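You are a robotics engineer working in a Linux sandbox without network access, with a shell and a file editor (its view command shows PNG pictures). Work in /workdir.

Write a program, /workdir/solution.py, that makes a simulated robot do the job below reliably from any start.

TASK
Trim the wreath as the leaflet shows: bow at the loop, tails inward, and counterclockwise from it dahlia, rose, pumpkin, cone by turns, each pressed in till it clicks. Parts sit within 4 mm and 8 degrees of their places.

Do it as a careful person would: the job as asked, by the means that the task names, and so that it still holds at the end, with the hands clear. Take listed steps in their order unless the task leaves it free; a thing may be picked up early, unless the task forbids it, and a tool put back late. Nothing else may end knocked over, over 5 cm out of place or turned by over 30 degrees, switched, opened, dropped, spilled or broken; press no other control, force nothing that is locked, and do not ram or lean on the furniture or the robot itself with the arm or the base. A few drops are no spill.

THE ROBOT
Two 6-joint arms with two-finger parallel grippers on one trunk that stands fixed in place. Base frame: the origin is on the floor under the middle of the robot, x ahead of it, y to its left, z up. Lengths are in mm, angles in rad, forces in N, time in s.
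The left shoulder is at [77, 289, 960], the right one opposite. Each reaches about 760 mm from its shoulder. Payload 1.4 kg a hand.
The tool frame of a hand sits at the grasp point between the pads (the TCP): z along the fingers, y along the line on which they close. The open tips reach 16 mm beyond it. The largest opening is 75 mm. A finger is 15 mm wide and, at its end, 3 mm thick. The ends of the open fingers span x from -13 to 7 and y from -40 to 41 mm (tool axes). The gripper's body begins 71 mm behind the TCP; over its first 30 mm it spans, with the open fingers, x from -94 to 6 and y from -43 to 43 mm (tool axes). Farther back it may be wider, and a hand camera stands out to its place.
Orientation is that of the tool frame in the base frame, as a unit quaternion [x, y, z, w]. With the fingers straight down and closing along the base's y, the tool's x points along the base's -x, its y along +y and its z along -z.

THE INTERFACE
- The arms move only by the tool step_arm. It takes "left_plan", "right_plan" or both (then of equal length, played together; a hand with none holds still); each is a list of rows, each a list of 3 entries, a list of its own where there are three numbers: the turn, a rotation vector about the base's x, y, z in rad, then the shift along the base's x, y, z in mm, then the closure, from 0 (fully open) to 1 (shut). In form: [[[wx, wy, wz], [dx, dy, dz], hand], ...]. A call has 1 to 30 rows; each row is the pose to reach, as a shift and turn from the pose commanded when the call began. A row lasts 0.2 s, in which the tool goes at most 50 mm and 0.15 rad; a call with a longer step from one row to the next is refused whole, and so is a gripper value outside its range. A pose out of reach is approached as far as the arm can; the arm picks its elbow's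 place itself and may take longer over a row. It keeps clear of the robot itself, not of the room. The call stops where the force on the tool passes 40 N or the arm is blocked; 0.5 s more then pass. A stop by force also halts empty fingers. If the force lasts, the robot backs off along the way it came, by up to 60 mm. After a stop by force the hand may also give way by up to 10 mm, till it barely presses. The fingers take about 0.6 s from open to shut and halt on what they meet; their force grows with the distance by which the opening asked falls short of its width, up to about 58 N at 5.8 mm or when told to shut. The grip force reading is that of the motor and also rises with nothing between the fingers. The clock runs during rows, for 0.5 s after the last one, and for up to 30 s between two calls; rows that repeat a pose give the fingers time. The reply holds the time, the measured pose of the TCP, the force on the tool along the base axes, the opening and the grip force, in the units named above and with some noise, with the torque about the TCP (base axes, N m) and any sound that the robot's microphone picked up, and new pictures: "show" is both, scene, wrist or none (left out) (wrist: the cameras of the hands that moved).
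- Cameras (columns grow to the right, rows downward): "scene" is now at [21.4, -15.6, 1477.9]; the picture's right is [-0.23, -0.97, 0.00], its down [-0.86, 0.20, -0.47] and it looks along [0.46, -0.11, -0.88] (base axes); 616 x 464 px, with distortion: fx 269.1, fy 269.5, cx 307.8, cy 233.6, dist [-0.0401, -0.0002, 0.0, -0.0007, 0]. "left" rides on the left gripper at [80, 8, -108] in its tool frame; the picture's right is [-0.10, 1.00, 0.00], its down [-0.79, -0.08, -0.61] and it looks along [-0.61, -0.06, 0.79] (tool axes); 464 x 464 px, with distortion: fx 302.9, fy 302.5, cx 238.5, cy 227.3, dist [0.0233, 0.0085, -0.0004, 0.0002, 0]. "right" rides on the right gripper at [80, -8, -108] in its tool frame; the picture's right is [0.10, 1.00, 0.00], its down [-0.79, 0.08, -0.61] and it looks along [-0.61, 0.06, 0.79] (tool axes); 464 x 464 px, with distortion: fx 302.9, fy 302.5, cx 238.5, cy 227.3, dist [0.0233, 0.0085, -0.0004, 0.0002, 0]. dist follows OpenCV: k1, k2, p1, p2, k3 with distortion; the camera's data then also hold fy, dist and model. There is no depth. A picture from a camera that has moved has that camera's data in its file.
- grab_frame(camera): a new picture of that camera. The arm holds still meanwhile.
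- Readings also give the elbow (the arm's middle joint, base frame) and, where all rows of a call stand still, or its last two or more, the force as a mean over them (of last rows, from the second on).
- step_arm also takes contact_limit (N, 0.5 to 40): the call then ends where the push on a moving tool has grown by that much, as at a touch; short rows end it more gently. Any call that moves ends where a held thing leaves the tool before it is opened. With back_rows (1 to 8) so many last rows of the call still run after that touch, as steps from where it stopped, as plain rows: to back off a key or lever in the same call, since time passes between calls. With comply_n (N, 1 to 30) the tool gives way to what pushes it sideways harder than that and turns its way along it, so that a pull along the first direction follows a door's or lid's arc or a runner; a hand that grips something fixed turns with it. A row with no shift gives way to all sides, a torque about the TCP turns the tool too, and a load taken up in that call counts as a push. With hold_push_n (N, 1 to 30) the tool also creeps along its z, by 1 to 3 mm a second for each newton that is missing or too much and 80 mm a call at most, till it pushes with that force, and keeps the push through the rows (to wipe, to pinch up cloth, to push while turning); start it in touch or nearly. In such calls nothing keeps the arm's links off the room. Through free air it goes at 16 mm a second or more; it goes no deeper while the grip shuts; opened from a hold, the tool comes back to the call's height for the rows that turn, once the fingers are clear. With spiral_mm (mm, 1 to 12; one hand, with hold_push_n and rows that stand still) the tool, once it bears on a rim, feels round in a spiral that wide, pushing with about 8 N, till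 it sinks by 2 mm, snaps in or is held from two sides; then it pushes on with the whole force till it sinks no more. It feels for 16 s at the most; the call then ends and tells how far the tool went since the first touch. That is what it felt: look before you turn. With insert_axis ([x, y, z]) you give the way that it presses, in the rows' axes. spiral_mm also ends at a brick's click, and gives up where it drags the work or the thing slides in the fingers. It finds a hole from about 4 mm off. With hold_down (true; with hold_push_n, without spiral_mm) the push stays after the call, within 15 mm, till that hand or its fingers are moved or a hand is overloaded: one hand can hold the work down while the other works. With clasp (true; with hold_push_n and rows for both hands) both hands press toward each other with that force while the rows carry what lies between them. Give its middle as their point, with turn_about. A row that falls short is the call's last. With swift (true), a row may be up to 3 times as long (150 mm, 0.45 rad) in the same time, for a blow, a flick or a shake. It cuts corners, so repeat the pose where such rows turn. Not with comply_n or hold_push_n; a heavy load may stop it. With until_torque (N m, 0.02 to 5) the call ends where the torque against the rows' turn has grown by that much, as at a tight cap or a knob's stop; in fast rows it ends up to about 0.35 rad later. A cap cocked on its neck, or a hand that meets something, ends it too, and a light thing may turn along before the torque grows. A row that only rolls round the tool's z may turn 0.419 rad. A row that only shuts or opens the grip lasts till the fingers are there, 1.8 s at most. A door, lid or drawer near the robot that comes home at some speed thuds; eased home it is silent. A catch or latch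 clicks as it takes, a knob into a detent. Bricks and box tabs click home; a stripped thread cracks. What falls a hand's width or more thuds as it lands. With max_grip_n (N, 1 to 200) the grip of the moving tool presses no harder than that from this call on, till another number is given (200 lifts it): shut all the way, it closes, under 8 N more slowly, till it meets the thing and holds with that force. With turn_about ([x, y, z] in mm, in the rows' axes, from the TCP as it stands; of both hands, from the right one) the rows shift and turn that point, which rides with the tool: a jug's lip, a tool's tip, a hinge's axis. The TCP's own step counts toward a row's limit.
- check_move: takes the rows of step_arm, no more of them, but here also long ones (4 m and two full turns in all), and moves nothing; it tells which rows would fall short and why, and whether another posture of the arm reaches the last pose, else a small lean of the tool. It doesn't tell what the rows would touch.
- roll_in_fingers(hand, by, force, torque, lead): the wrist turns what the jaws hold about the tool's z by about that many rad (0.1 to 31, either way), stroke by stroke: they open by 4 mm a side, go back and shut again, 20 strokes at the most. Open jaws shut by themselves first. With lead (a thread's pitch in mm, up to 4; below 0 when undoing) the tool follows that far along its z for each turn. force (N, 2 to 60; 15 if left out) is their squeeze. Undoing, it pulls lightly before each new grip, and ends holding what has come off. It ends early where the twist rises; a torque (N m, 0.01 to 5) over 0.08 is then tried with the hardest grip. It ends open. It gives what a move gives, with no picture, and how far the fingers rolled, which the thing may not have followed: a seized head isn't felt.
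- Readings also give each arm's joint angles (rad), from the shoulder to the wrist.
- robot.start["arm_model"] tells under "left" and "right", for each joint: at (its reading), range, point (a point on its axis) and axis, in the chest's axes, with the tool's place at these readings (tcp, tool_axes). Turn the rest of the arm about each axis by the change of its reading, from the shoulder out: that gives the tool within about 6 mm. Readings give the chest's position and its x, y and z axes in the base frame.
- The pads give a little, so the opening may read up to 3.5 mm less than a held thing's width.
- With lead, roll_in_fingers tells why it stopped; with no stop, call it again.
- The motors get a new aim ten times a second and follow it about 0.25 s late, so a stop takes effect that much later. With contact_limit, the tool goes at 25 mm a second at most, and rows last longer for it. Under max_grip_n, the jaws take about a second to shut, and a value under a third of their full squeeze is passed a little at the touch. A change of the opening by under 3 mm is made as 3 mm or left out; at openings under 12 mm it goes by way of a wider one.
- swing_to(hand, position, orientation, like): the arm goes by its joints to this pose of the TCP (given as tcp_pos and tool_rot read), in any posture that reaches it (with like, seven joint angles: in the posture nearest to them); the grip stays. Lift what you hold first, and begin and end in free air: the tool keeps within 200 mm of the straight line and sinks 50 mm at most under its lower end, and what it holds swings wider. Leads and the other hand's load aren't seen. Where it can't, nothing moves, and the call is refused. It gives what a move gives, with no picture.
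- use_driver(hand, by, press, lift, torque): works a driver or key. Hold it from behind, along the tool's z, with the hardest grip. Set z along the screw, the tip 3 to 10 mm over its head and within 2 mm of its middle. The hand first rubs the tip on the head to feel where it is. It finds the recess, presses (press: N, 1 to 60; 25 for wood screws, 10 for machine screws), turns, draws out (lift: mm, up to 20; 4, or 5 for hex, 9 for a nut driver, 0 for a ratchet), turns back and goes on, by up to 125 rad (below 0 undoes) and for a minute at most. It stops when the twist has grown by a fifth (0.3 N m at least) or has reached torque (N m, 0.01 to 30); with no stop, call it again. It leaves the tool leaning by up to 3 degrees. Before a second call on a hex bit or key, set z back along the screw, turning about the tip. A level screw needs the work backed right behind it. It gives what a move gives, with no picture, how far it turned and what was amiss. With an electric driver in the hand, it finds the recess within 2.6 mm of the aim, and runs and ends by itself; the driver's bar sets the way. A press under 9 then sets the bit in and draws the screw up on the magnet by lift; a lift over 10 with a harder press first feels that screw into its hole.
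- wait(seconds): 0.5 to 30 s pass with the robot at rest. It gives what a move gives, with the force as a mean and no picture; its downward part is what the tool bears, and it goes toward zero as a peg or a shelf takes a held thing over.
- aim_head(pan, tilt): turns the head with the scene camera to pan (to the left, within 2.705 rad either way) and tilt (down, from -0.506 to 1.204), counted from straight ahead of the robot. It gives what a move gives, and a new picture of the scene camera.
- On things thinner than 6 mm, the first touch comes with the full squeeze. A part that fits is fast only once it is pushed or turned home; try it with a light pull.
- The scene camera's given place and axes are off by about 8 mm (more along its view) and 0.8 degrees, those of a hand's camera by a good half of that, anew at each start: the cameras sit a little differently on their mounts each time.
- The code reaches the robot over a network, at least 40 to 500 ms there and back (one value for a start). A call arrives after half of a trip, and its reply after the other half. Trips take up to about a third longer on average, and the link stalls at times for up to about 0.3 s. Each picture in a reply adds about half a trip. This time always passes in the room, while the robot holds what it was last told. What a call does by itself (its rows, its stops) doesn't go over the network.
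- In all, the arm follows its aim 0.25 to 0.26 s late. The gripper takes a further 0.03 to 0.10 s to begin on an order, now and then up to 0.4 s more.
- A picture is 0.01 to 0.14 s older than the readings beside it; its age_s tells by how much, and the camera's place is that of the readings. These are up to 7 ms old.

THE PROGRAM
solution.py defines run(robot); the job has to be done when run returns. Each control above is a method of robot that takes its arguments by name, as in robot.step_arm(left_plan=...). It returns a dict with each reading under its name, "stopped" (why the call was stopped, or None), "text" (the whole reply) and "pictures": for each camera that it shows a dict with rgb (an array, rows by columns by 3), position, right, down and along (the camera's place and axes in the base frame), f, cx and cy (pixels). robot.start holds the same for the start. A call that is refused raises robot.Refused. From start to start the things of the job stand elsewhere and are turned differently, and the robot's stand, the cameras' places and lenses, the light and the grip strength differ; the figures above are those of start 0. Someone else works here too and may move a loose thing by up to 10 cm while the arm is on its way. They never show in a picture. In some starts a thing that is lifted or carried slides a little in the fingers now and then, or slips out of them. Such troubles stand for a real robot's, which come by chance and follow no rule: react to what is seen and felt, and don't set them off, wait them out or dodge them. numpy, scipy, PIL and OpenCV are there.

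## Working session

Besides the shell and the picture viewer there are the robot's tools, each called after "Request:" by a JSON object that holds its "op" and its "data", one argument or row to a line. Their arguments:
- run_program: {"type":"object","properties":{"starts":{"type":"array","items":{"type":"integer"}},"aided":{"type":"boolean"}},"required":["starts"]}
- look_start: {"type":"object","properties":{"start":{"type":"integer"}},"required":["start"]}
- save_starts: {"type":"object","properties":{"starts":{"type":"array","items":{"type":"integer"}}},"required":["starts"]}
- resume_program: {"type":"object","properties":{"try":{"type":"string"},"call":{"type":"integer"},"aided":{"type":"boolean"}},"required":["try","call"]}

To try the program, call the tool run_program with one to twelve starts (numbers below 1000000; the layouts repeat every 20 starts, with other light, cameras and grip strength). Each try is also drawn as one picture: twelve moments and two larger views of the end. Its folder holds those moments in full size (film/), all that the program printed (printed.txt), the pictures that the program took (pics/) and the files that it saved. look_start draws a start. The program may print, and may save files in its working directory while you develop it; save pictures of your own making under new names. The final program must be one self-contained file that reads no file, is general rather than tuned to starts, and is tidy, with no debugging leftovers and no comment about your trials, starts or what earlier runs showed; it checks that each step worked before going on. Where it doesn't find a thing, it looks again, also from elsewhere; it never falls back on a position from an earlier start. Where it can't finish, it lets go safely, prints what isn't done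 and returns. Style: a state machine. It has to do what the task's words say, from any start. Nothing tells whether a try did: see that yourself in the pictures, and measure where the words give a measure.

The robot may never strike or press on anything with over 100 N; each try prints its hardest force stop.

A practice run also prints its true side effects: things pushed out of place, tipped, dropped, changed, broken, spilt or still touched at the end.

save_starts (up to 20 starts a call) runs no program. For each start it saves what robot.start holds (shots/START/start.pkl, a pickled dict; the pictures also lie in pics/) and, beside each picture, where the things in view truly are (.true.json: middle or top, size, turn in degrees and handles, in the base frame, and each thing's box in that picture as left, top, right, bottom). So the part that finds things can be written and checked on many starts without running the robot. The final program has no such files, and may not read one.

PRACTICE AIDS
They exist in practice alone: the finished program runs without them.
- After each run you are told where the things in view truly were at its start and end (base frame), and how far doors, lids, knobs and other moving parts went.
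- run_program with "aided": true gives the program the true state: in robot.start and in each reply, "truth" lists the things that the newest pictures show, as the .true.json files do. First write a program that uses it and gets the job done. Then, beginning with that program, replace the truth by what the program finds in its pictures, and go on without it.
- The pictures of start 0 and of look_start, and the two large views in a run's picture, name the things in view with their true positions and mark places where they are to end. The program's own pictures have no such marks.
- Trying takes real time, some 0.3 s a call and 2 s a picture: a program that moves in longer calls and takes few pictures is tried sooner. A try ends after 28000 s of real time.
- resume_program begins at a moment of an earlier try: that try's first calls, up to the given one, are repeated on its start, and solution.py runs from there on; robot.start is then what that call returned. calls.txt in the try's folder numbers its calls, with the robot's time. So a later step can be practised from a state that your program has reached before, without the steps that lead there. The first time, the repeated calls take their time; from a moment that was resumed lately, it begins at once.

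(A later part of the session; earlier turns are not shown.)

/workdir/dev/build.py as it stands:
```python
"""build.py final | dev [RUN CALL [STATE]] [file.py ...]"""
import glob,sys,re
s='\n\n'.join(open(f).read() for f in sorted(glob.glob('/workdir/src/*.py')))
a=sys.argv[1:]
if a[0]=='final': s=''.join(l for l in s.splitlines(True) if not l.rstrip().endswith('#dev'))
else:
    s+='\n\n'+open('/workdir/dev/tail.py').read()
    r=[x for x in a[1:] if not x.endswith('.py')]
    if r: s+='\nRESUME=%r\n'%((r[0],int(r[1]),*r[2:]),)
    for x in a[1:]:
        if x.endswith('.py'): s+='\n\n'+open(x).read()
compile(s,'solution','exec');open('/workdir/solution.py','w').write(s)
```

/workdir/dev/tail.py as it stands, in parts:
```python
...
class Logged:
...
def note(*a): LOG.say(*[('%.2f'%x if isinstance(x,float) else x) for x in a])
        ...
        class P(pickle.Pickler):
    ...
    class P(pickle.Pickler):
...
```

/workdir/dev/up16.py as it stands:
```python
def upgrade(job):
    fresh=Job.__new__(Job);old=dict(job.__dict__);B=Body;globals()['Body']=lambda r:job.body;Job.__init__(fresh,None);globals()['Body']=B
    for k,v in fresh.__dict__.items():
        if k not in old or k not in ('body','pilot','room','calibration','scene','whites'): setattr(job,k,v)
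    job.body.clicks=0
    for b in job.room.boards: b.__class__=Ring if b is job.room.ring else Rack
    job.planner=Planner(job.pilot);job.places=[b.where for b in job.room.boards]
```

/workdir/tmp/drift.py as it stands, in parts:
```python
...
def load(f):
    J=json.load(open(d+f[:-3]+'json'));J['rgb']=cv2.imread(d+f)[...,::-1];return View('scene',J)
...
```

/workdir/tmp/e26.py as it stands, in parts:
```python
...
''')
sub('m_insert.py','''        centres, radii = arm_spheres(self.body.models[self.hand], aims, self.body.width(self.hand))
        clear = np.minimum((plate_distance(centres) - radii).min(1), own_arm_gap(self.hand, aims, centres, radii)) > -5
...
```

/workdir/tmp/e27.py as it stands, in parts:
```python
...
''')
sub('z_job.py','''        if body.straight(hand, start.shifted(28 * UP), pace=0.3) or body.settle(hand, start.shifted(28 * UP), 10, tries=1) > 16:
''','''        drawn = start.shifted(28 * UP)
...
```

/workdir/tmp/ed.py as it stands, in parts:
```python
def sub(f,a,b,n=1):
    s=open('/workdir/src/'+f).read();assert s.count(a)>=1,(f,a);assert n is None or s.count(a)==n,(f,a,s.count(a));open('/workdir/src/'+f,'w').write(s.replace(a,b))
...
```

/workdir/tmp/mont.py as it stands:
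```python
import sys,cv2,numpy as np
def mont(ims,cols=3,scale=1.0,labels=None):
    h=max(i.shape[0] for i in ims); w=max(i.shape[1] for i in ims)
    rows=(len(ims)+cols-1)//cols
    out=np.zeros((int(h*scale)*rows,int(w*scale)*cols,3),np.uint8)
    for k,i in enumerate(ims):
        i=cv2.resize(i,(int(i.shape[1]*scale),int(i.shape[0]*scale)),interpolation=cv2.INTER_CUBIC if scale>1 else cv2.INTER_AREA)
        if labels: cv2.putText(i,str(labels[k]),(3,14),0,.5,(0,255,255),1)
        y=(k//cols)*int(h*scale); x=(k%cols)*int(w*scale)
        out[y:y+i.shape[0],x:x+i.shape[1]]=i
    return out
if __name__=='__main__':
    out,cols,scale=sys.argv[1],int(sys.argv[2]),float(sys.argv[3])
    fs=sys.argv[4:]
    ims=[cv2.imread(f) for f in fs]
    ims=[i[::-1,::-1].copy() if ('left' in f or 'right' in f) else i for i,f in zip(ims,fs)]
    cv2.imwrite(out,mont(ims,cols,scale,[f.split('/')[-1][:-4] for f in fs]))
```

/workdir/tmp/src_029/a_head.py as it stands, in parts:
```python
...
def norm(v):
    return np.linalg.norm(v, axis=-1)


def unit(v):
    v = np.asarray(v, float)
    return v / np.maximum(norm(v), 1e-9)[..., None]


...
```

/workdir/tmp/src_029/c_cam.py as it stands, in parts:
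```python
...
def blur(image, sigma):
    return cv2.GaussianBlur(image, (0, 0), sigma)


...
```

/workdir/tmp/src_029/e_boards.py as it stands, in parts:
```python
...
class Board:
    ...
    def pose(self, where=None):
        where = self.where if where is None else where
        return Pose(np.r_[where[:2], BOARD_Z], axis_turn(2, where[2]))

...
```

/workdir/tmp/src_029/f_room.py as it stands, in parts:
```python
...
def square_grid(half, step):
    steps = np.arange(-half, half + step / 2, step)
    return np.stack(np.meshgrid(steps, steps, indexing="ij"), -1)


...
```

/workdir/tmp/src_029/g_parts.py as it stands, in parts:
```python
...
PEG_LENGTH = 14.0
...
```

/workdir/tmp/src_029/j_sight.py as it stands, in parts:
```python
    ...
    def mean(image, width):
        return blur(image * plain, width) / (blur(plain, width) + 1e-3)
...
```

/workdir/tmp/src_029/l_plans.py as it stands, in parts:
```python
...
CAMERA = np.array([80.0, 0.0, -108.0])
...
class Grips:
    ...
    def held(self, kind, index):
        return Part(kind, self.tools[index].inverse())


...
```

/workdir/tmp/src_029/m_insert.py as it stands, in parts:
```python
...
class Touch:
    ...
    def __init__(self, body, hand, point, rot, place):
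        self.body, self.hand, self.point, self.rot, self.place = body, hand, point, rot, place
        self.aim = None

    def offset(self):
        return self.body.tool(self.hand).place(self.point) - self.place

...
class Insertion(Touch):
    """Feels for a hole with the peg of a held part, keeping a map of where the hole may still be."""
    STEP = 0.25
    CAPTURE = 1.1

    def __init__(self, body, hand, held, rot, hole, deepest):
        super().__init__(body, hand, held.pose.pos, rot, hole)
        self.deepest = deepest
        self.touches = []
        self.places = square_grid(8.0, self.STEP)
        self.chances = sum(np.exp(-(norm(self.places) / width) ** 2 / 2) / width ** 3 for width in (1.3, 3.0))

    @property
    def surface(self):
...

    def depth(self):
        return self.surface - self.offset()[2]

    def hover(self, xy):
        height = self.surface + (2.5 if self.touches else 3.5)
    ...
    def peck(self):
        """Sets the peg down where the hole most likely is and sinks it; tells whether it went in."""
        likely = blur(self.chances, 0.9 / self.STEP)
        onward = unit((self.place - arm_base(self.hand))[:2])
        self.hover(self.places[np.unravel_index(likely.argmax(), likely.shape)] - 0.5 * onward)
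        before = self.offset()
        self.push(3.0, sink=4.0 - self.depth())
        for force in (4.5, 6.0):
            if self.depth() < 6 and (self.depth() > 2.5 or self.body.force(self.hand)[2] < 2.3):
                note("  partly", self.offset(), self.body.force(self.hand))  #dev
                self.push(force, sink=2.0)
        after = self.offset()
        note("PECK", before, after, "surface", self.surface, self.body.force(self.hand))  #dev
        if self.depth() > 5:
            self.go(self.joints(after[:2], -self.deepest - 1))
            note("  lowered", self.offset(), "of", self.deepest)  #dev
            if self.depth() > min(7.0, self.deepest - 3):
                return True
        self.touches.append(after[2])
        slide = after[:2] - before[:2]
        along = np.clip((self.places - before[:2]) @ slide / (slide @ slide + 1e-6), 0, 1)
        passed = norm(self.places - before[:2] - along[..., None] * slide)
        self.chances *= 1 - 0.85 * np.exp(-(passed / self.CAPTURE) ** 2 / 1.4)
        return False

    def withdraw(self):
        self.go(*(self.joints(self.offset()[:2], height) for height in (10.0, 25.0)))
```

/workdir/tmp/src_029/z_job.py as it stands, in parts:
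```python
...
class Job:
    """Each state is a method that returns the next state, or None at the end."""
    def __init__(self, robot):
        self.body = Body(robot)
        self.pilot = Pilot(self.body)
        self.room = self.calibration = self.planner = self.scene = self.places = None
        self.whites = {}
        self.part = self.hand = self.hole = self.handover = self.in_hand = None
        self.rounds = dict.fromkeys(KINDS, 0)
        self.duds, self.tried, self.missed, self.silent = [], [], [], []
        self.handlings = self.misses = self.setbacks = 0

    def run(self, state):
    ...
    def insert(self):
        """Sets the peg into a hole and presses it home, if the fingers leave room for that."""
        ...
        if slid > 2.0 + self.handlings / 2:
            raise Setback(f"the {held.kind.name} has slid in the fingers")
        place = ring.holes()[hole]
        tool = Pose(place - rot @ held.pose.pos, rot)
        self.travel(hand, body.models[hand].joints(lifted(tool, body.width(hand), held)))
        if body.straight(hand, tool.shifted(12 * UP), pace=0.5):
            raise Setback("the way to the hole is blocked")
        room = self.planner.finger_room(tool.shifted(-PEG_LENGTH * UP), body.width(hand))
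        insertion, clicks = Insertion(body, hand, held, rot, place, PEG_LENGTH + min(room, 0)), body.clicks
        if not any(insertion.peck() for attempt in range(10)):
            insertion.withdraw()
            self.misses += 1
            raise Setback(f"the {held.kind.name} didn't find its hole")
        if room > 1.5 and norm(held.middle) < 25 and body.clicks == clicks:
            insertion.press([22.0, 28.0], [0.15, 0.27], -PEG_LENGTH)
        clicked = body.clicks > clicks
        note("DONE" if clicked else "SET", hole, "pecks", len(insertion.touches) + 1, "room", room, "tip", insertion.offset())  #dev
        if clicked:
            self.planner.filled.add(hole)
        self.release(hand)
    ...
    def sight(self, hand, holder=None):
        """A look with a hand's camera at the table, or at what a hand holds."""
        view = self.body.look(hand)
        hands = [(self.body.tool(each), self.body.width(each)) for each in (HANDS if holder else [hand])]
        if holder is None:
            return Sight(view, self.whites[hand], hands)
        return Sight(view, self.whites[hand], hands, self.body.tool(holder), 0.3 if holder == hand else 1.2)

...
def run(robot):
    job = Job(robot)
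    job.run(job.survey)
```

```bash
cd /workdir && python3 - <<'E'
import pickle,numpy as np
R=pickle.load(open('/workdir/tmp/ray.pk','rb'));N=np.linalg.norm
for lo,hi in ((1,1),(2,2),(3,4),(5,10)):
    S=[r for r in R if r[4] and lo<=r[5]<=hi]
    a=np.array([[p@r[7]/N(r[7]),np.cross(np.r_[r[7]/N(r[7]),0],np.r_[p,0])[2]] for r in S for p in [r[10][:2]]])
    print(lo,hi,len(S),'lowered along/across mean',a.mean(0).round(1),'sd',a.std(0).round(1))
    if lo>=3: print('  ',' '.join('(%.1f %.1f)'%tuple(x) for x in a))
S=[r for r in R if r[4] and r[5]>1];a=np.array([[r[10][:2]@r[7]/N(r[7]),np.cross(np.r_[r[7]/N(r[7]),0],np.r_[r[10][:2],0])[2],np.degrees(np.arccos(r[7]@r[12]/N(r[7])))] for r in S]);print(a[N(a[:,:2],axis=1)>2.8].round(1))
print(np.bincount([r[5] for r in R if r[4]]),sum(not r[4] for r in R))
E
grep -n "def blur" -A4 src/*.py | cut -d- -f3-; grep -n "def square_grid" -A4 src/*.py| cut -d- -f3-
```

```text
1 1 472 lowered along/across mean [-0.2 -0.1] sd [1.2 0.7]
2 2 53 lowered along/across mean [-0.7 -0.3] sd [2.  0.9]
3 4 28 lowered along/across mean [-0.4 -0.2] sd [2.  1.2]
   (-4.4 0.3) (-2.3 -1.4) (-0.3 -2.2) (-0.7 -1.4) (1.0 -1.9) (-5.5 0.8) (2.2 -0.0) (-0.7 1.6) (1.1 -1.1) (-2.1 2.3) (0.6 -0.6) (-3.4 1.3) (0.2 -0.6) (1.9 -1.4) (1.9 1.2) (1.3 1.6) (-1.7 0.2) (1.3 -1.1) (0.3 0.2) (0.6 1.2) (-0.7 0.2) (1.0 -1.7) (-0.9 0.8) (-4.0 -1.9) (0.7 -1.3) (0.7 -0.8) (-0.8 -0.2) (0.1 -0.3)
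5 10 9 lowered along/across mean [-1.3  0. ] sd [2.  2.6]
   (0.4 -0.9) (-2.0 3.0) (1.0 -1.2) (0.5 2.1) (-0.4 0.2) (-3.5 3.9) (-0.5 -3.4) (-1.1 0.7) (-5.7 -4.3)
[[-4.4  0.3 27. ]
 [-2.   3.  33. ]
 [-6.7 -1.4 16.5]
 [-6.6  0.5 11.3]
 [-5.5  0.8  0.5]
 [-2.1  2.3  0.8]
 [-3.  -2.2 21. ]
 [-5.4 -0.3  8. ]
 [-4.4 -2.8 15.9]
 [-3.4  1.3 43.7]
 [-4.2 -0.3  4.8]
 [-3.5  3.9 37. ]
 [-0.5 -3.4 35.1]
 [-5.   1.5  7.6]
 [-4.  -1.9  4.8]
 [-5.7 -4.3 18.6]
 [-3.6  1.5 20.6]]
[  0 472  53  19   9   2   1   3   2   0   1] 10
src/c_cam.py:58:def blur(image, sigma):
    return cv2.GaussianBlur(image, (0, 0), sigma)


def disc(radius):
src/f_room.py:52:def square_grid(half, step):
    steps = np.arange(-half, half + step / 2, step)
    return np.stack(np.meshgrid(steps, steps, indexing="ij"), -1)
```

```bash
cd /workdir && cat > tmp/simsearch.py <<'E'
import sys;sys.path.insert(0,'/workdir/dev')
from S import *
rng=np.random.default_rng(0);P=square_grid(9.,.25);u=np.array([1.,0])
def fresh(short,wide): return sum(np.exp(-(norm(P+s*u)/w)**2/2)/w**3 for w,s in((1.3,0),(wide,short)))
def trial(e,short,wide,k):
    old=None;n=0
    for att in range(4):
        C=fresh(short,wide);C/=C.sum();h=e+rng.normal(size=2)*.7
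        if old is not None: C=C+k*old/old.sum()
        for i in range(10):
            L=blur(C,3.6);a=P[np.unravel_index(L.argmax(),L.shape)]+rng.normal(size=2)*.8;s=rng.normal(size=2)*1.;n+=1
            t=np.clip((h-a)@s/(s@s),0,1)
            if norm(h-a-t*s+rng.normal(size=2)*.3)<1.15: return att,n
            t=np.clip((P-a)@s/(s@s),0,1);C=C*(1-.85*np.exp(-(norm(P-a-t[...,None]*s)/1.1)**2/1.4))
        old=C
    return 4,n
for name,a in(('now',(0,3.,0)),('shift',(2,3.,0)),('shift k2',(2,3.,2)),('shift k5',(2,3.,5)),('shift3 k5',(3,3.,5)),('shift3 k10',(3,3.,10))):
    out=[]
    for e in((0,0),(1.5,1.5),(3,0),(-3,0),(0,3.5),(-4.5,0),(-5,3),(-6.5,1)):
        r=np.array([trial(np.array(e,float),*a) for _ in range(100)]);out.append('%2d/%2d/%3d'%tuple(min(100*(r[:,0]<=j).mean(),99 if j<3 else 100) for j in(0,1,3)))
    print('%-11s'%name,'  '.join(out),flush=True)
E
python3 tmp/simsearch.py
```

```text
now         99/99/100  89/98/100  55/83/ 99  62/90/ 98  51/75/ 89  18/32/ 56   5/ 8/ 21   0/ 0/  3
shift       99/99/100  82/97/100  54/75/ 93  73/93/100  47/68/ 93  32/62/ 87   8/12/ 20   5/ 9/ 16
shift k2    98/99/100  87/99/100  51/78/ 93  78/94/ 98  47/73/ 95  34/79/ 95   6/35/ 73   2/28/ 72
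shift k5    98/99/100  79/95/ 99  56/84/ 97  76/94/ 99  46/72/ 94  32/78/ 92   2/50/ 87   2/41/ 83
shift3 k5   99/99/100  76/94/ 99  60/80/ 93  81/94/ 99  37/68/ 96  52/89/100   8/60/ 94   4/64/ 87
shift3 k10  98/99/100  83/98/ 99  59/71/ 94  82/96/100  43/72/ 92  42/85/ 94   8/64/ 96   8/62/ 90
```

```bash
cd /workdir && python3 - <<'E'
import sys;sys.path.insert(0,'tmp')
from ed import sub
sub('m_insert.py','''    """Feels for a hole with the peg of a held part, keeping a map of where the hole may still be."""
''','''    """Feels for a hole with the peg of a held part, keeping a map of where the hole may still be.

    The aim is least sure along the camera's line of sight. The map of an earlier search leads this one further out.
    """
''')
sub('m_insert.py','''    def __init__(self, body, hand, held, rot, hole, deepest):
''','''    def __init__(self, body, hand, held, rot, hole, deepest, earlier):
''')
sub('m_insert.py','''        self.places = square_grid(8.0, self.STEP)
        self.chances = sum(np.exp(-(norm(self.places) / width) ** 2 / 2) / width ** 3 for width in (1.3, 3.0))
''','''        self.places = square_grid(9.0, self.STEP)
        sightline = unit((rot @ (held.pose.pos - CAMERA))[:2])
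        self.chances = sum(np.exp(-(norm(self.places + short * sightline) / width) ** 2 / 2) / width ** 3
                           for width, short in ((1.3, 0.0), (3.0, 2.5)))
        if earlier is not None:
            self.chances += 5 * self.chances.sum() * earlier / earlier.sum()
''')
sub('m_insert.py','''            if self.depth() > min(7.0, self.deepest - 3):
''','''            if self.depth() > min(4.5 if self.touches else 7.0, self.deepest - 3):
''')
sub('z_job.py','''        self.whites = {}
''','''        self.whites, self.searched = {}, {}
''')
sub('z_job.py','''        insertion, clicks = Insertion(body, hand, held, rot, place, PEG_LENGTH + min(room, 0)), body.clicks
        if not any(insertion.peck() for attempt in range(10)):
            insertion.withdraw()
''','''        insertion = Insertion(body, hand, held, rot, place, PEG_LENGTH + min(room, 0), self.searched.get((hand, hole)))
        clicks = body.clicks
        if not any(insertion.peck() for attempt in range(10)):
            self.searched[hand, hole] = insertion.chances
            insertion.withdraw()
''')
E
cat > tmp/x_far2.py <<'E'
def EXPERIMENT(job):
    job.searched={};init=Insertion.__init__;peck=Insertion.peck
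    def peck2(s):
        # the first search is made to fail, so that the second one runs on its map
        if not job.searched and len(s.touches)>=2: return False
        return peck(s)
    def init2(s,body,hand,held,rot,hole,*a): init(s,body,hand,held,rot,hole+(0 if job.searched else np.array([0,5.,0])),*a);note('EARLIER',a[-1] is not None)
    Insertion.peck,Insertion.__init__=peck2,init2;job.choose=lambda:None
    job.run(job.insert)
E
python3 dev/build.py dev 027_start116 1112 tmp/x_far2.py
```

```text
(no output)
```

Request:
{"op": "resume_program", "data": {
  "try": "027_start116",
  "call": 1112,
  "aided": true
}}

```text
start 116: the program ran to its end; ended at 2019 s after 0 calls; force stops 0; side effects: wr pumpkin3 is still touched; picture: runs/031_start116/film.png
truly, at the start (base frame, mm): wreath ring middle [537.0, 66.0, 749.0], turned -93.0 degrees; dahlia pick middle [456.0, -246.0, 768.0], turned -90.0 degrees; rose pick middle [442.0, 471.0, 764.0], turned 45.0 degrees; pumpkin pick middle [717.0, -150.0, 758.0], turned 97.0 degrees; cone pick middle [302.0, 431.0, 761.0], turned 115.0 degrees; dahlia pick middle [756.0, 462.0, 762.0], turned 104.0 degrees; rose pick middle [695.0, 327.0, 764.0], turned 47.0 degrees; pumpkin pick middle [350.0, -357.0, 758.0], turned 130.0 degrees; cone pick middle [375.0, -165.0, 781.0], turned -90.0 degrees; rose pick middle [538.0, 306.0, 770.0], turned -90.0 degrees; pumpkin pick middle [533.0, 448.0, 758.0], turned -69.0 degrees; cone pick middle [615.0, 385.0, 781.0], turned -90.0 degrees; dahlia pick middle [376.0, -246.0, 768.0], turned -90.0 degrees; rose pick middle [458.0, 306.0, 770.0], turned -90.0 degrees; pumpkin pick middle [540.0, -395.0, 758.0], turned 102.0 degrees; cone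 pick middle [535.0, -245.0, 781.0], turned -90.0 degrees
truly, at the end (base frame, mm): wreath ring middle [529.0, 63.0, 749.0], turned -93.0 degrees; dahlia pick middle [635.0, 132.0, 766.0], turned -24.0 degrees; rose pick middle [589.0, 155.0, 768.0], turned -44.0 degrees; pumpkin pick middle [411.0, -39.0, 774.0], turned -156.0 degrees; cone pick middle [302.0, 431.0, 761.0], turned 115.0 degrees; dahlia pick middle [464.0, 200.0, 766.0], turned 119.0 degrees; rose pick middle [402.0, 14.0, 768.0], turned 0.0 degrees; cone pick middle [375.0, -165.0, 781.0], turned -90.0 degrees; dahlia pick middle [499.0, -76.0, 766.0], turned 73.0 degrees; rose pick middle [545.0, -50.0, 768.0], turned -128.0 degrees; pumpkin pick middle [562.0, 196.0, 774.0], turned 45.0 degrees; cone pick middle [615.0, 385.0, 781.0], turned -90.0 degrees; dahlia pick middle [368.0, 48.0, 766.0], turned 51.0 degrees; rose pick middle [439.0, 160.0, 768.0], turned -71.0 degrees; pumpkin pick middle [516.0, 67.0, 899.0], turned -155.0 degrees; cone pick middle [535.0, -245.0, 781.0], turned -90.0 degrees
CRASH l last):
  File "solution.py", line 2569, in run
    if EXPERIMENT: EXPERIMENT(job)
                   ~~~~~~~~~~^^^^^
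  File "solution.py", line 2619, in EXPERIMENT
    job.run(job.insert)
    ~~~~~~~^^^^^^^^^^^^
  File "solution.py", line 2131, in run
    checkpoint(self, state)  #dev
    ~~~~~~~~~~^^^^^^^^^^^^^
  File "solution.py", line 2552, in checkpoint
    P(open('state%d.pk'%(LOG.n+OFFSET),'wb')).dump((job,state.__name__));job.body.robot=robot
    ~~~~~~~~~~~~~~~~~~~~~~~~~~~~~~~~~~~~~~~~~~~~~~^^^^^^^^^^^^^^^^^^^^^^
AttributeError: Can't get local object 'EXPERIMENT.<locals>.<lambda>'
```

```bash
cd /workdir && sed -i 's/job.choose=lambda:None/Job.choose=lambda s:None/' tmp/x_far2.py && python3 dev/build.py dev 027_start116 1112 tmp/x_far2.py
```

```text
(no output)
```

Request:
{"op": "resume_program", "data": {
  "try": "027_start116",
  "call": 1112,
  "aided": true
}}

```text
start 116: the program ran to its end; ended at 2187 s after 93 calls; force stops 0; side effects: none; picture: runs/032_start116/film.png
truly, at the start (base frame, mm): wreath ring middle [537.0, 66.0, 749.0], turned -93.0 degrees; dahlia pick middle [456.0, -246.0, 768.0], turned -90.0 degrees; rose pick middle [442.0, 471.0, 764.0], turned 45.0 degrees; pumpkin pick middle [717.0, -150.0, 758.0], turned 97.0 degrees; cone pick middle [302.0, 431.0, 761.0], turned 115.0 degrees; dahlia pick middle [756.0, 462.0, 762.0], turned 104.0 degrees; rose pick middle [695.0, 327.0, 764.0], turned 47.0 degrees; pumpkin pick middle [350.0, -357.0, 758.0], turned 130.0 degrees; cone pick middle [375.0, -165.0, 781.0], turned -90.0 degrees; rose pick middle [538.0, 306.0, 770.0], turned -90.0 degrees; pumpkin pick middle [533.0, 448.0, 758.0], turned -69.0 degrees; cone pick middle [615.0, 385.0, 781.0], turned -90.0 degrees; dahlia pick middle [376.0, -246.0, 768.0], turned -90.0 degrees; rose pick middle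 [458.0, 306.0, 770.0], turned -90.0 degrees; pumpkin pick middle [540.0, -395.0, 758.0], turned 102.0 degrees; cone pick middle [535.0, -245.0, 781.0], turned -90.0 degrees
truly, at the end (base frame, mm): wreath ring middle [524.0, 59.0, 749.0], turned -95.0 degrees; dahlia pick middle [633.0, 122.0, 766.0], turned -27.0 degrees; rose pick middle [587.0, 148.0, 768.0], turned -46.0 degrees; pumpkin pick middle [402.0, -39.0, 774.0], turned -159.0 degrees; cone pick middle [302.0, 431.0, 761.0], turned 115.0 degrees; dahlia pick middle [465.0, 198.0, 766.0], turned 117.0 degrees; rose pick middle [395.0, 14.0, 768.0], turned -3.0 degrees; pumpkin pick middle [350.0, -357.0, 758.0], turned 130.0 degrees; cone pick middle [375.0, -165.0, 781.0], turned -90.0 degrees; dahlia pick middle [488.0, -79.0, 766.0], turned 70.0 degrees; rose pick middle [535.0, -55.0, 768.0], turned -130.0 degrees; pumpkin pick middle [562.0, 190.0, 774.0], turned 43.0 degrees; cone pick middle [615.0, 385.0, 781.0], turned -90.0 degrees; dahlia pick middle [362.0, 51.0, 766.0], turned 49.0 degrees; rose pick middle [438.0, 159.0, 768.0], turned -74.0 degrees; pumpkin pick middle [582.0, -58.0, 774.0], turned 173.0 degrees
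Setback: the pumpkin didn't find its hole.
Not done: the bow at hole 0 isn't in.
Not done: the cone at hole 4 isn't in.
Not done: the pumpkin at hole 7 isn't in.
Not done: the cone at hole 8 isn't in.
Not done: the cone at hole 12 isn't in.
Not done: the cone at hole 16 isn't in.
11 of 17 parts have clicked home.
```

```bash
cd /workdir && cp tmp/final_029.py solution.py && grep -v "^   #\|partly" runs/032_start116/dev.txt | sed 's/  */ /g' | cut -c1-120 | head -40
```

```text
== insert #1112 t 0 cpu 2 mb 182 22:22:06
SEAT 15 cost 0.16 z [ 6.9 1.4 -7.1]
 holes [15 16 0] True moved [-6.4 -3.7 0. ] slid 0.10 stems 36.92 35.89
EARLIER False
PECK [-0.7 0.2 2.7] [-0.4 1.2 -6.1] surface 0.00 [-0.5 0.9 7.2]
 lowered [ 7.4 5. -3.1] of 14.00
PECK [-0.2 0.3 -3.2] [-0.7 0.6 -5.9] surface -6.13 [-0.5 0.5 6. ]
SETBACK the pumpkin didn't find its hole 
== recover #1136 t 2063.00 cpu 2 mb 182 22:23:01
== inspect #1141 t 2070.80 cpu 4 mb 182 22:23:10
INSPECT right w 40.20 middle [3.3 0.2 3. ] axis [-6.8 2.2 -7. ] tip moved [ 0.4 -7.8 -0.6] score 1187.84 head 0.69 stem 
INSPECT right w 40.20 middle [3.7 0.2 2.5] axis [-6.8 2.2 -7. ] tip moved [ 0.5 -0.1 -0.6] score 1266.79 head 0.64 stem 
 seat cost 2.39
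== insert #1155 t 2093.60 cpu 6 mb 182 22:23:35
SEAT 15 cost 0.39 z [ 6.6 2.9 -7. ]
 holes [15 16 0] True moved [ 0.1 -1.5 0. ] slid 0.13 stems 36.68 35.16
EARLIER True
PECK [ 0.3 -0.5 3.6] [-2.1 -0.1 -6.2] surface 0.00 [ 0.6 -0.4 6.2]
 lowered [ 6.6 2.9 -3.7] of 14.00
PECK [ 1.9 1.3 -3.3] [ 1.2 1. -6.4] surface -6.23 [-2.5 -0.3 7.7]
PECK [-0.7 -1.5 -3.4] [-0.5 -1.7 -6.2] surface -6.32 [-1.4 -0.2 7.5]
PECK [ 1.3 -2.1 -3.6] [ 2.5 -1.6 -6.3] surface -6.23 [-2.9 -1.6 7.2]
PECK [ 0.2 1.5 -3.5] [-1. 1.6 -6.2] surface -6.27 [-0.7 -0.9 6.8]
PECK [-7.3 -2.7 -7.8] [-13.7 -7.2 -16.3] surface -6.23 [-0.5 1.2 2.2]
 lowered [-13.4 -8.2 -14. ] of 14.00
PRESS 22.00 slant 0.15 lag 185.58 [-14.2 -8.9 -15. ] [-1. -0.5 1.1]
PRESS 28.00 slant 0.27 lag 206.21 [-14.2 -8.3 -16. ] [ 0.2 0.8 -0.4]
DONE 15 pecks 6 room 4.96 tip [-14.2 -8.8 -16. ]
== <lambda> #1205 t 2186.90 cpu 7 mb 182 22:25:38
```

```bash
cd /workdir && python3 - <<'E'
import sys;sys.path.insert(0,'tmp')
from ed import sub
sub('m_insert.py','''    def depth(self):
        return self.surface - self.offset()[2]
''','''    def depth(self):
        """How far the peg has sunk; a stretched arm yields, so that its touches read too low."""
        return max(self.surface, -3.5) - self.offset()[2]
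''')
E
cat > tmp/x_far3.py <<'E'
def EXPERIMENT(job):
    job.searched={};Job.choose=lambda s:None
    job.run(job.insert)
E
python3 dev/build.py dev 027_start116 1112 tmp/x_far3.py
```

```text
(no output)
```

Request:
{"op": "resume_program", "data": {
  "try": "027_start116",
  "call": 1112,
  "aided": true
}}

```text
start 116: the program ran to its end; ended at 2098 s after 45 calls; force stops 0; side effects: none; picture: runs/033_start116/film.png
truly, at the start (base frame, mm): wreath ring middle [537.0, 66.0, 749.0], turned -93.0 degrees; dahlia pick middle [456.0, -246.0, 768.0], turned -90.0 degrees; rose pick middle [442.0, 471.0, 764.0], turned 45.0 degrees; pumpkin pick middle [717.0, -150.0, 758.0], turned 97.0 degrees; cone pick middle [302.0, 431.0, 761.0], turned 115.0 degrees; dahlia pick middle [756.0, 462.0, 762.0], turned 104.0 degrees; rose pick middle [695.0, 327.0, 764.0], turned 47.0 degrees; pumpkin pick middle [350.0, -357.0, 758.0], turned 130.0 degrees; cone pick middle [375.0, -165.0, 781.0], turned -90.0 degrees; rose pick middle [538.0, 306.0, 770.0], turned -90.0 degrees; pumpkin pick middle [533.0, 448.0, 758.0], turned -69.0 degrees; cone pick middle [615.0, 385.0, 781.0], turned -90.0 degrees; dahlia pick middle [376.0, -246.0, 768.0], turned -90.0 degrees; rose pick middle [458.0, 306.0, 770.0], turned -90.0 degrees; pumpkin pick middle [540.0, -395.0, 758.0], turned 102.0 degrees; cone pick middle [535.0, -245.0, 781.0], turned -90.0 degrees
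truly, at the end (base frame, mm): wreath ring middle [527.0, 61.0, 749.0], turned -94.0 degrees; dahlia pick middle [634.0, 128.0, 766.0], turned -25.0 degrees; rose pick middle [588.0, 152.0, 768.0], turned -45.0 degrees; pumpkin pick middle [408.0, -39.0, 774.0], turned -157.0 degrees; cone pick middle [302.0, 431.0, 761.0], turned 115.0 degrees; dahlia pick middle [464.0, 199.0, 766.0], turned 118.0 degrees; rose pick middle [399.0, 14.0, 768.0], turned -1.0 degrees; pumpkin pick middle [350.0, -357.0, 758.0], turned 130.0 degrees; cone pick middle [375.0, -165.0, 781.0], turned -90.0 degrees; dahlia pick middle [495.0, -77.0, 766.0], turned 72.0 degrees; rose pick middle [541.0, -52.0, 768.0], turned -129.0 degrees; pumpkin pick middle [562.0, 194.0, 774.0], turned 44.0 degrees; cone pick middle [615.0, 385.0, 781.0], turned -90.0 degrees; dahlia pick middle [365.0, 49.0, 766.0], turned 50.0 degrees; rose pick middle [439.0, 160.0, 768.0], turned -72.0 degrees; pumpkin pick middle [589.0, -53.0, 774.0], turned 178.0 degrees
Not done: the bow at hole 0 isn't in.
Not done: the cone at hole 4 isn't in.
Not done: the pumpkin at hole 7 isn't in.
Not done: the cone at hole 8 isn't in.
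Not done: the cone at hole 12 isn't in.
Not done: the cone at hole 16 isn't in.
11 of 17 parts have clicked home.
```

```bash
cd /workdir && cp tmp/final_029.py solution.py && grep -v "^   #" runs/033_start116/dev.txt | sed 's/  */ /g' | cut -c1-120 | head -40
```

```text
== insert #1112 t 0 cpu 2 mb 183 22:27:27
SEAT 15 cost 0.16 z [ 6.9 1.4 -7.1]
 holes [15 16 0] True moved [-6.8 -4.2 0. ] slid 0.10 stems 36.54 35.89
 partly [-1.9 0.4 -4.2] [-1.5 -0.7 5. ]
 partly [-1.5 1.2 -5.1] [1.1 1.1 5.1]
PECK [-1.3 0.4 2.7] [-2.3 1.3 -6.1] surface 0.00 [-0.4 -0.4 5.6]
 lowered [ 5. 3.5 -3.6] of 14.00
PECK [-1.4 -0.9 -3.3] [-1.6 -0.7 -5.5] surface -6.13 [-0.2 -0.1 4.6]
PECK [-0. -0.8 -3.6] [ 2.8 -1.1 -5.9] surface -5.79 [-2.2 -0.6 8.6]
PECK [ 1.3 0.7 -3. ] [ 0.1 1.2 -5.5] surface -5.94 [-0.4 -0.9 4.3]
PECK [-4.1 -3.2 -6.3] [ -7.9 -5.5 -16.1] surface -5.70 [-0.1 0.6 2.2]
 lowered [ -6.1 -6.3 -15.4] of 14.00
PRESS 22.00 slant 0.15 lag 181.64 [ -6.8 -5.9 -16.1] [ 1.3 1.3 -0.3]
DONE 15 pecks 5 room 9.21 tip [ -6.8 -6.1 -16.4]
== <lambda> #1157 t 2097.70 cpu 2 mb 183 22:29:08
```

```bash
cd /workdir && python3 dev/build.py final && cp solution.py tmp/final_034.py && rm -rf tmp/src_034 && cp -r src tmp/src_034 && diff tmp/final_029.py solution.py; awk 'length>120' solution.py | wc -l; python3 -c "import solution"; grep -c "#dev\|note(" solution.py
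```

```text
2045c2045,2048
<     """Feels for a hole with the peg of a held part, keeping a map of where the hole may still be."""
---
>     """Feels for a hole with the peg of a held part, keeping a map of where the hole may still be.
> 
>     The aim is least sure along the camera's line of sight. The map of an earlier search leads this one further out.
>     """
2049c2052
<     def __init__(self, body, hand, held, rot, hole, deepest):
---
>     def __init__(self, body, hand, held, rot, hole, deepest, earlier):
2053,2054c2056,2061
<         self.places = square_grid(8.0, self.STEP)
<         self.chances = sum(np.exp(-(norm(self.places) / width) ** 2 / 2) / width ** 3 for width in (1.3, 3.0))
---
>         self.places = square_grid(9.0, self.STEP)
>         sightline = unit((rot @ (held.pose.pos - CAMERA))[:2])
>         self.chances = sum(np.exp(-(norm(self.places + short * sightline) / width) ** 2 / 2) / width ** 3
>                            for width, short in ((1.3, 0.0), (3.0, 2.5)))
>         if earlier is not None:
>             self.chances += 5 * self.chances.sum() * earlier / earlier.sum()
2061c2068,2069
<         return self.surface - self.offset()[2]
---
>         """How far the peg has sunk; a stretched arm yields, so that its touches read too low."""
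>         return max(self.surface, -3.5) - self.offset()[2]
2084c2092
<             if self.depth() > min(7.0, self.deepest - 3):
---
>             if self.depth() > min(4.5 if self.touches else 7.0, self.deepest - 3):
2112c2120
<         self.whites = {}
---
>         self.whites, self.searched = {}, {}
2320c2328,2329
<         insertion, clicks = Insertion(body, hand, held, rot, place, PEG_LENGTH + min(room, 0)), body.clicks
---
>         insertion = Insertion(body, hand, held, rot, place, PEG_LENGTH + min(room, 0), self.searched.get((hand, hole)))
>         clicks = body.clicks
2321a2331
>             self.searched[hand, hole] = insertion.chances
0
0
```

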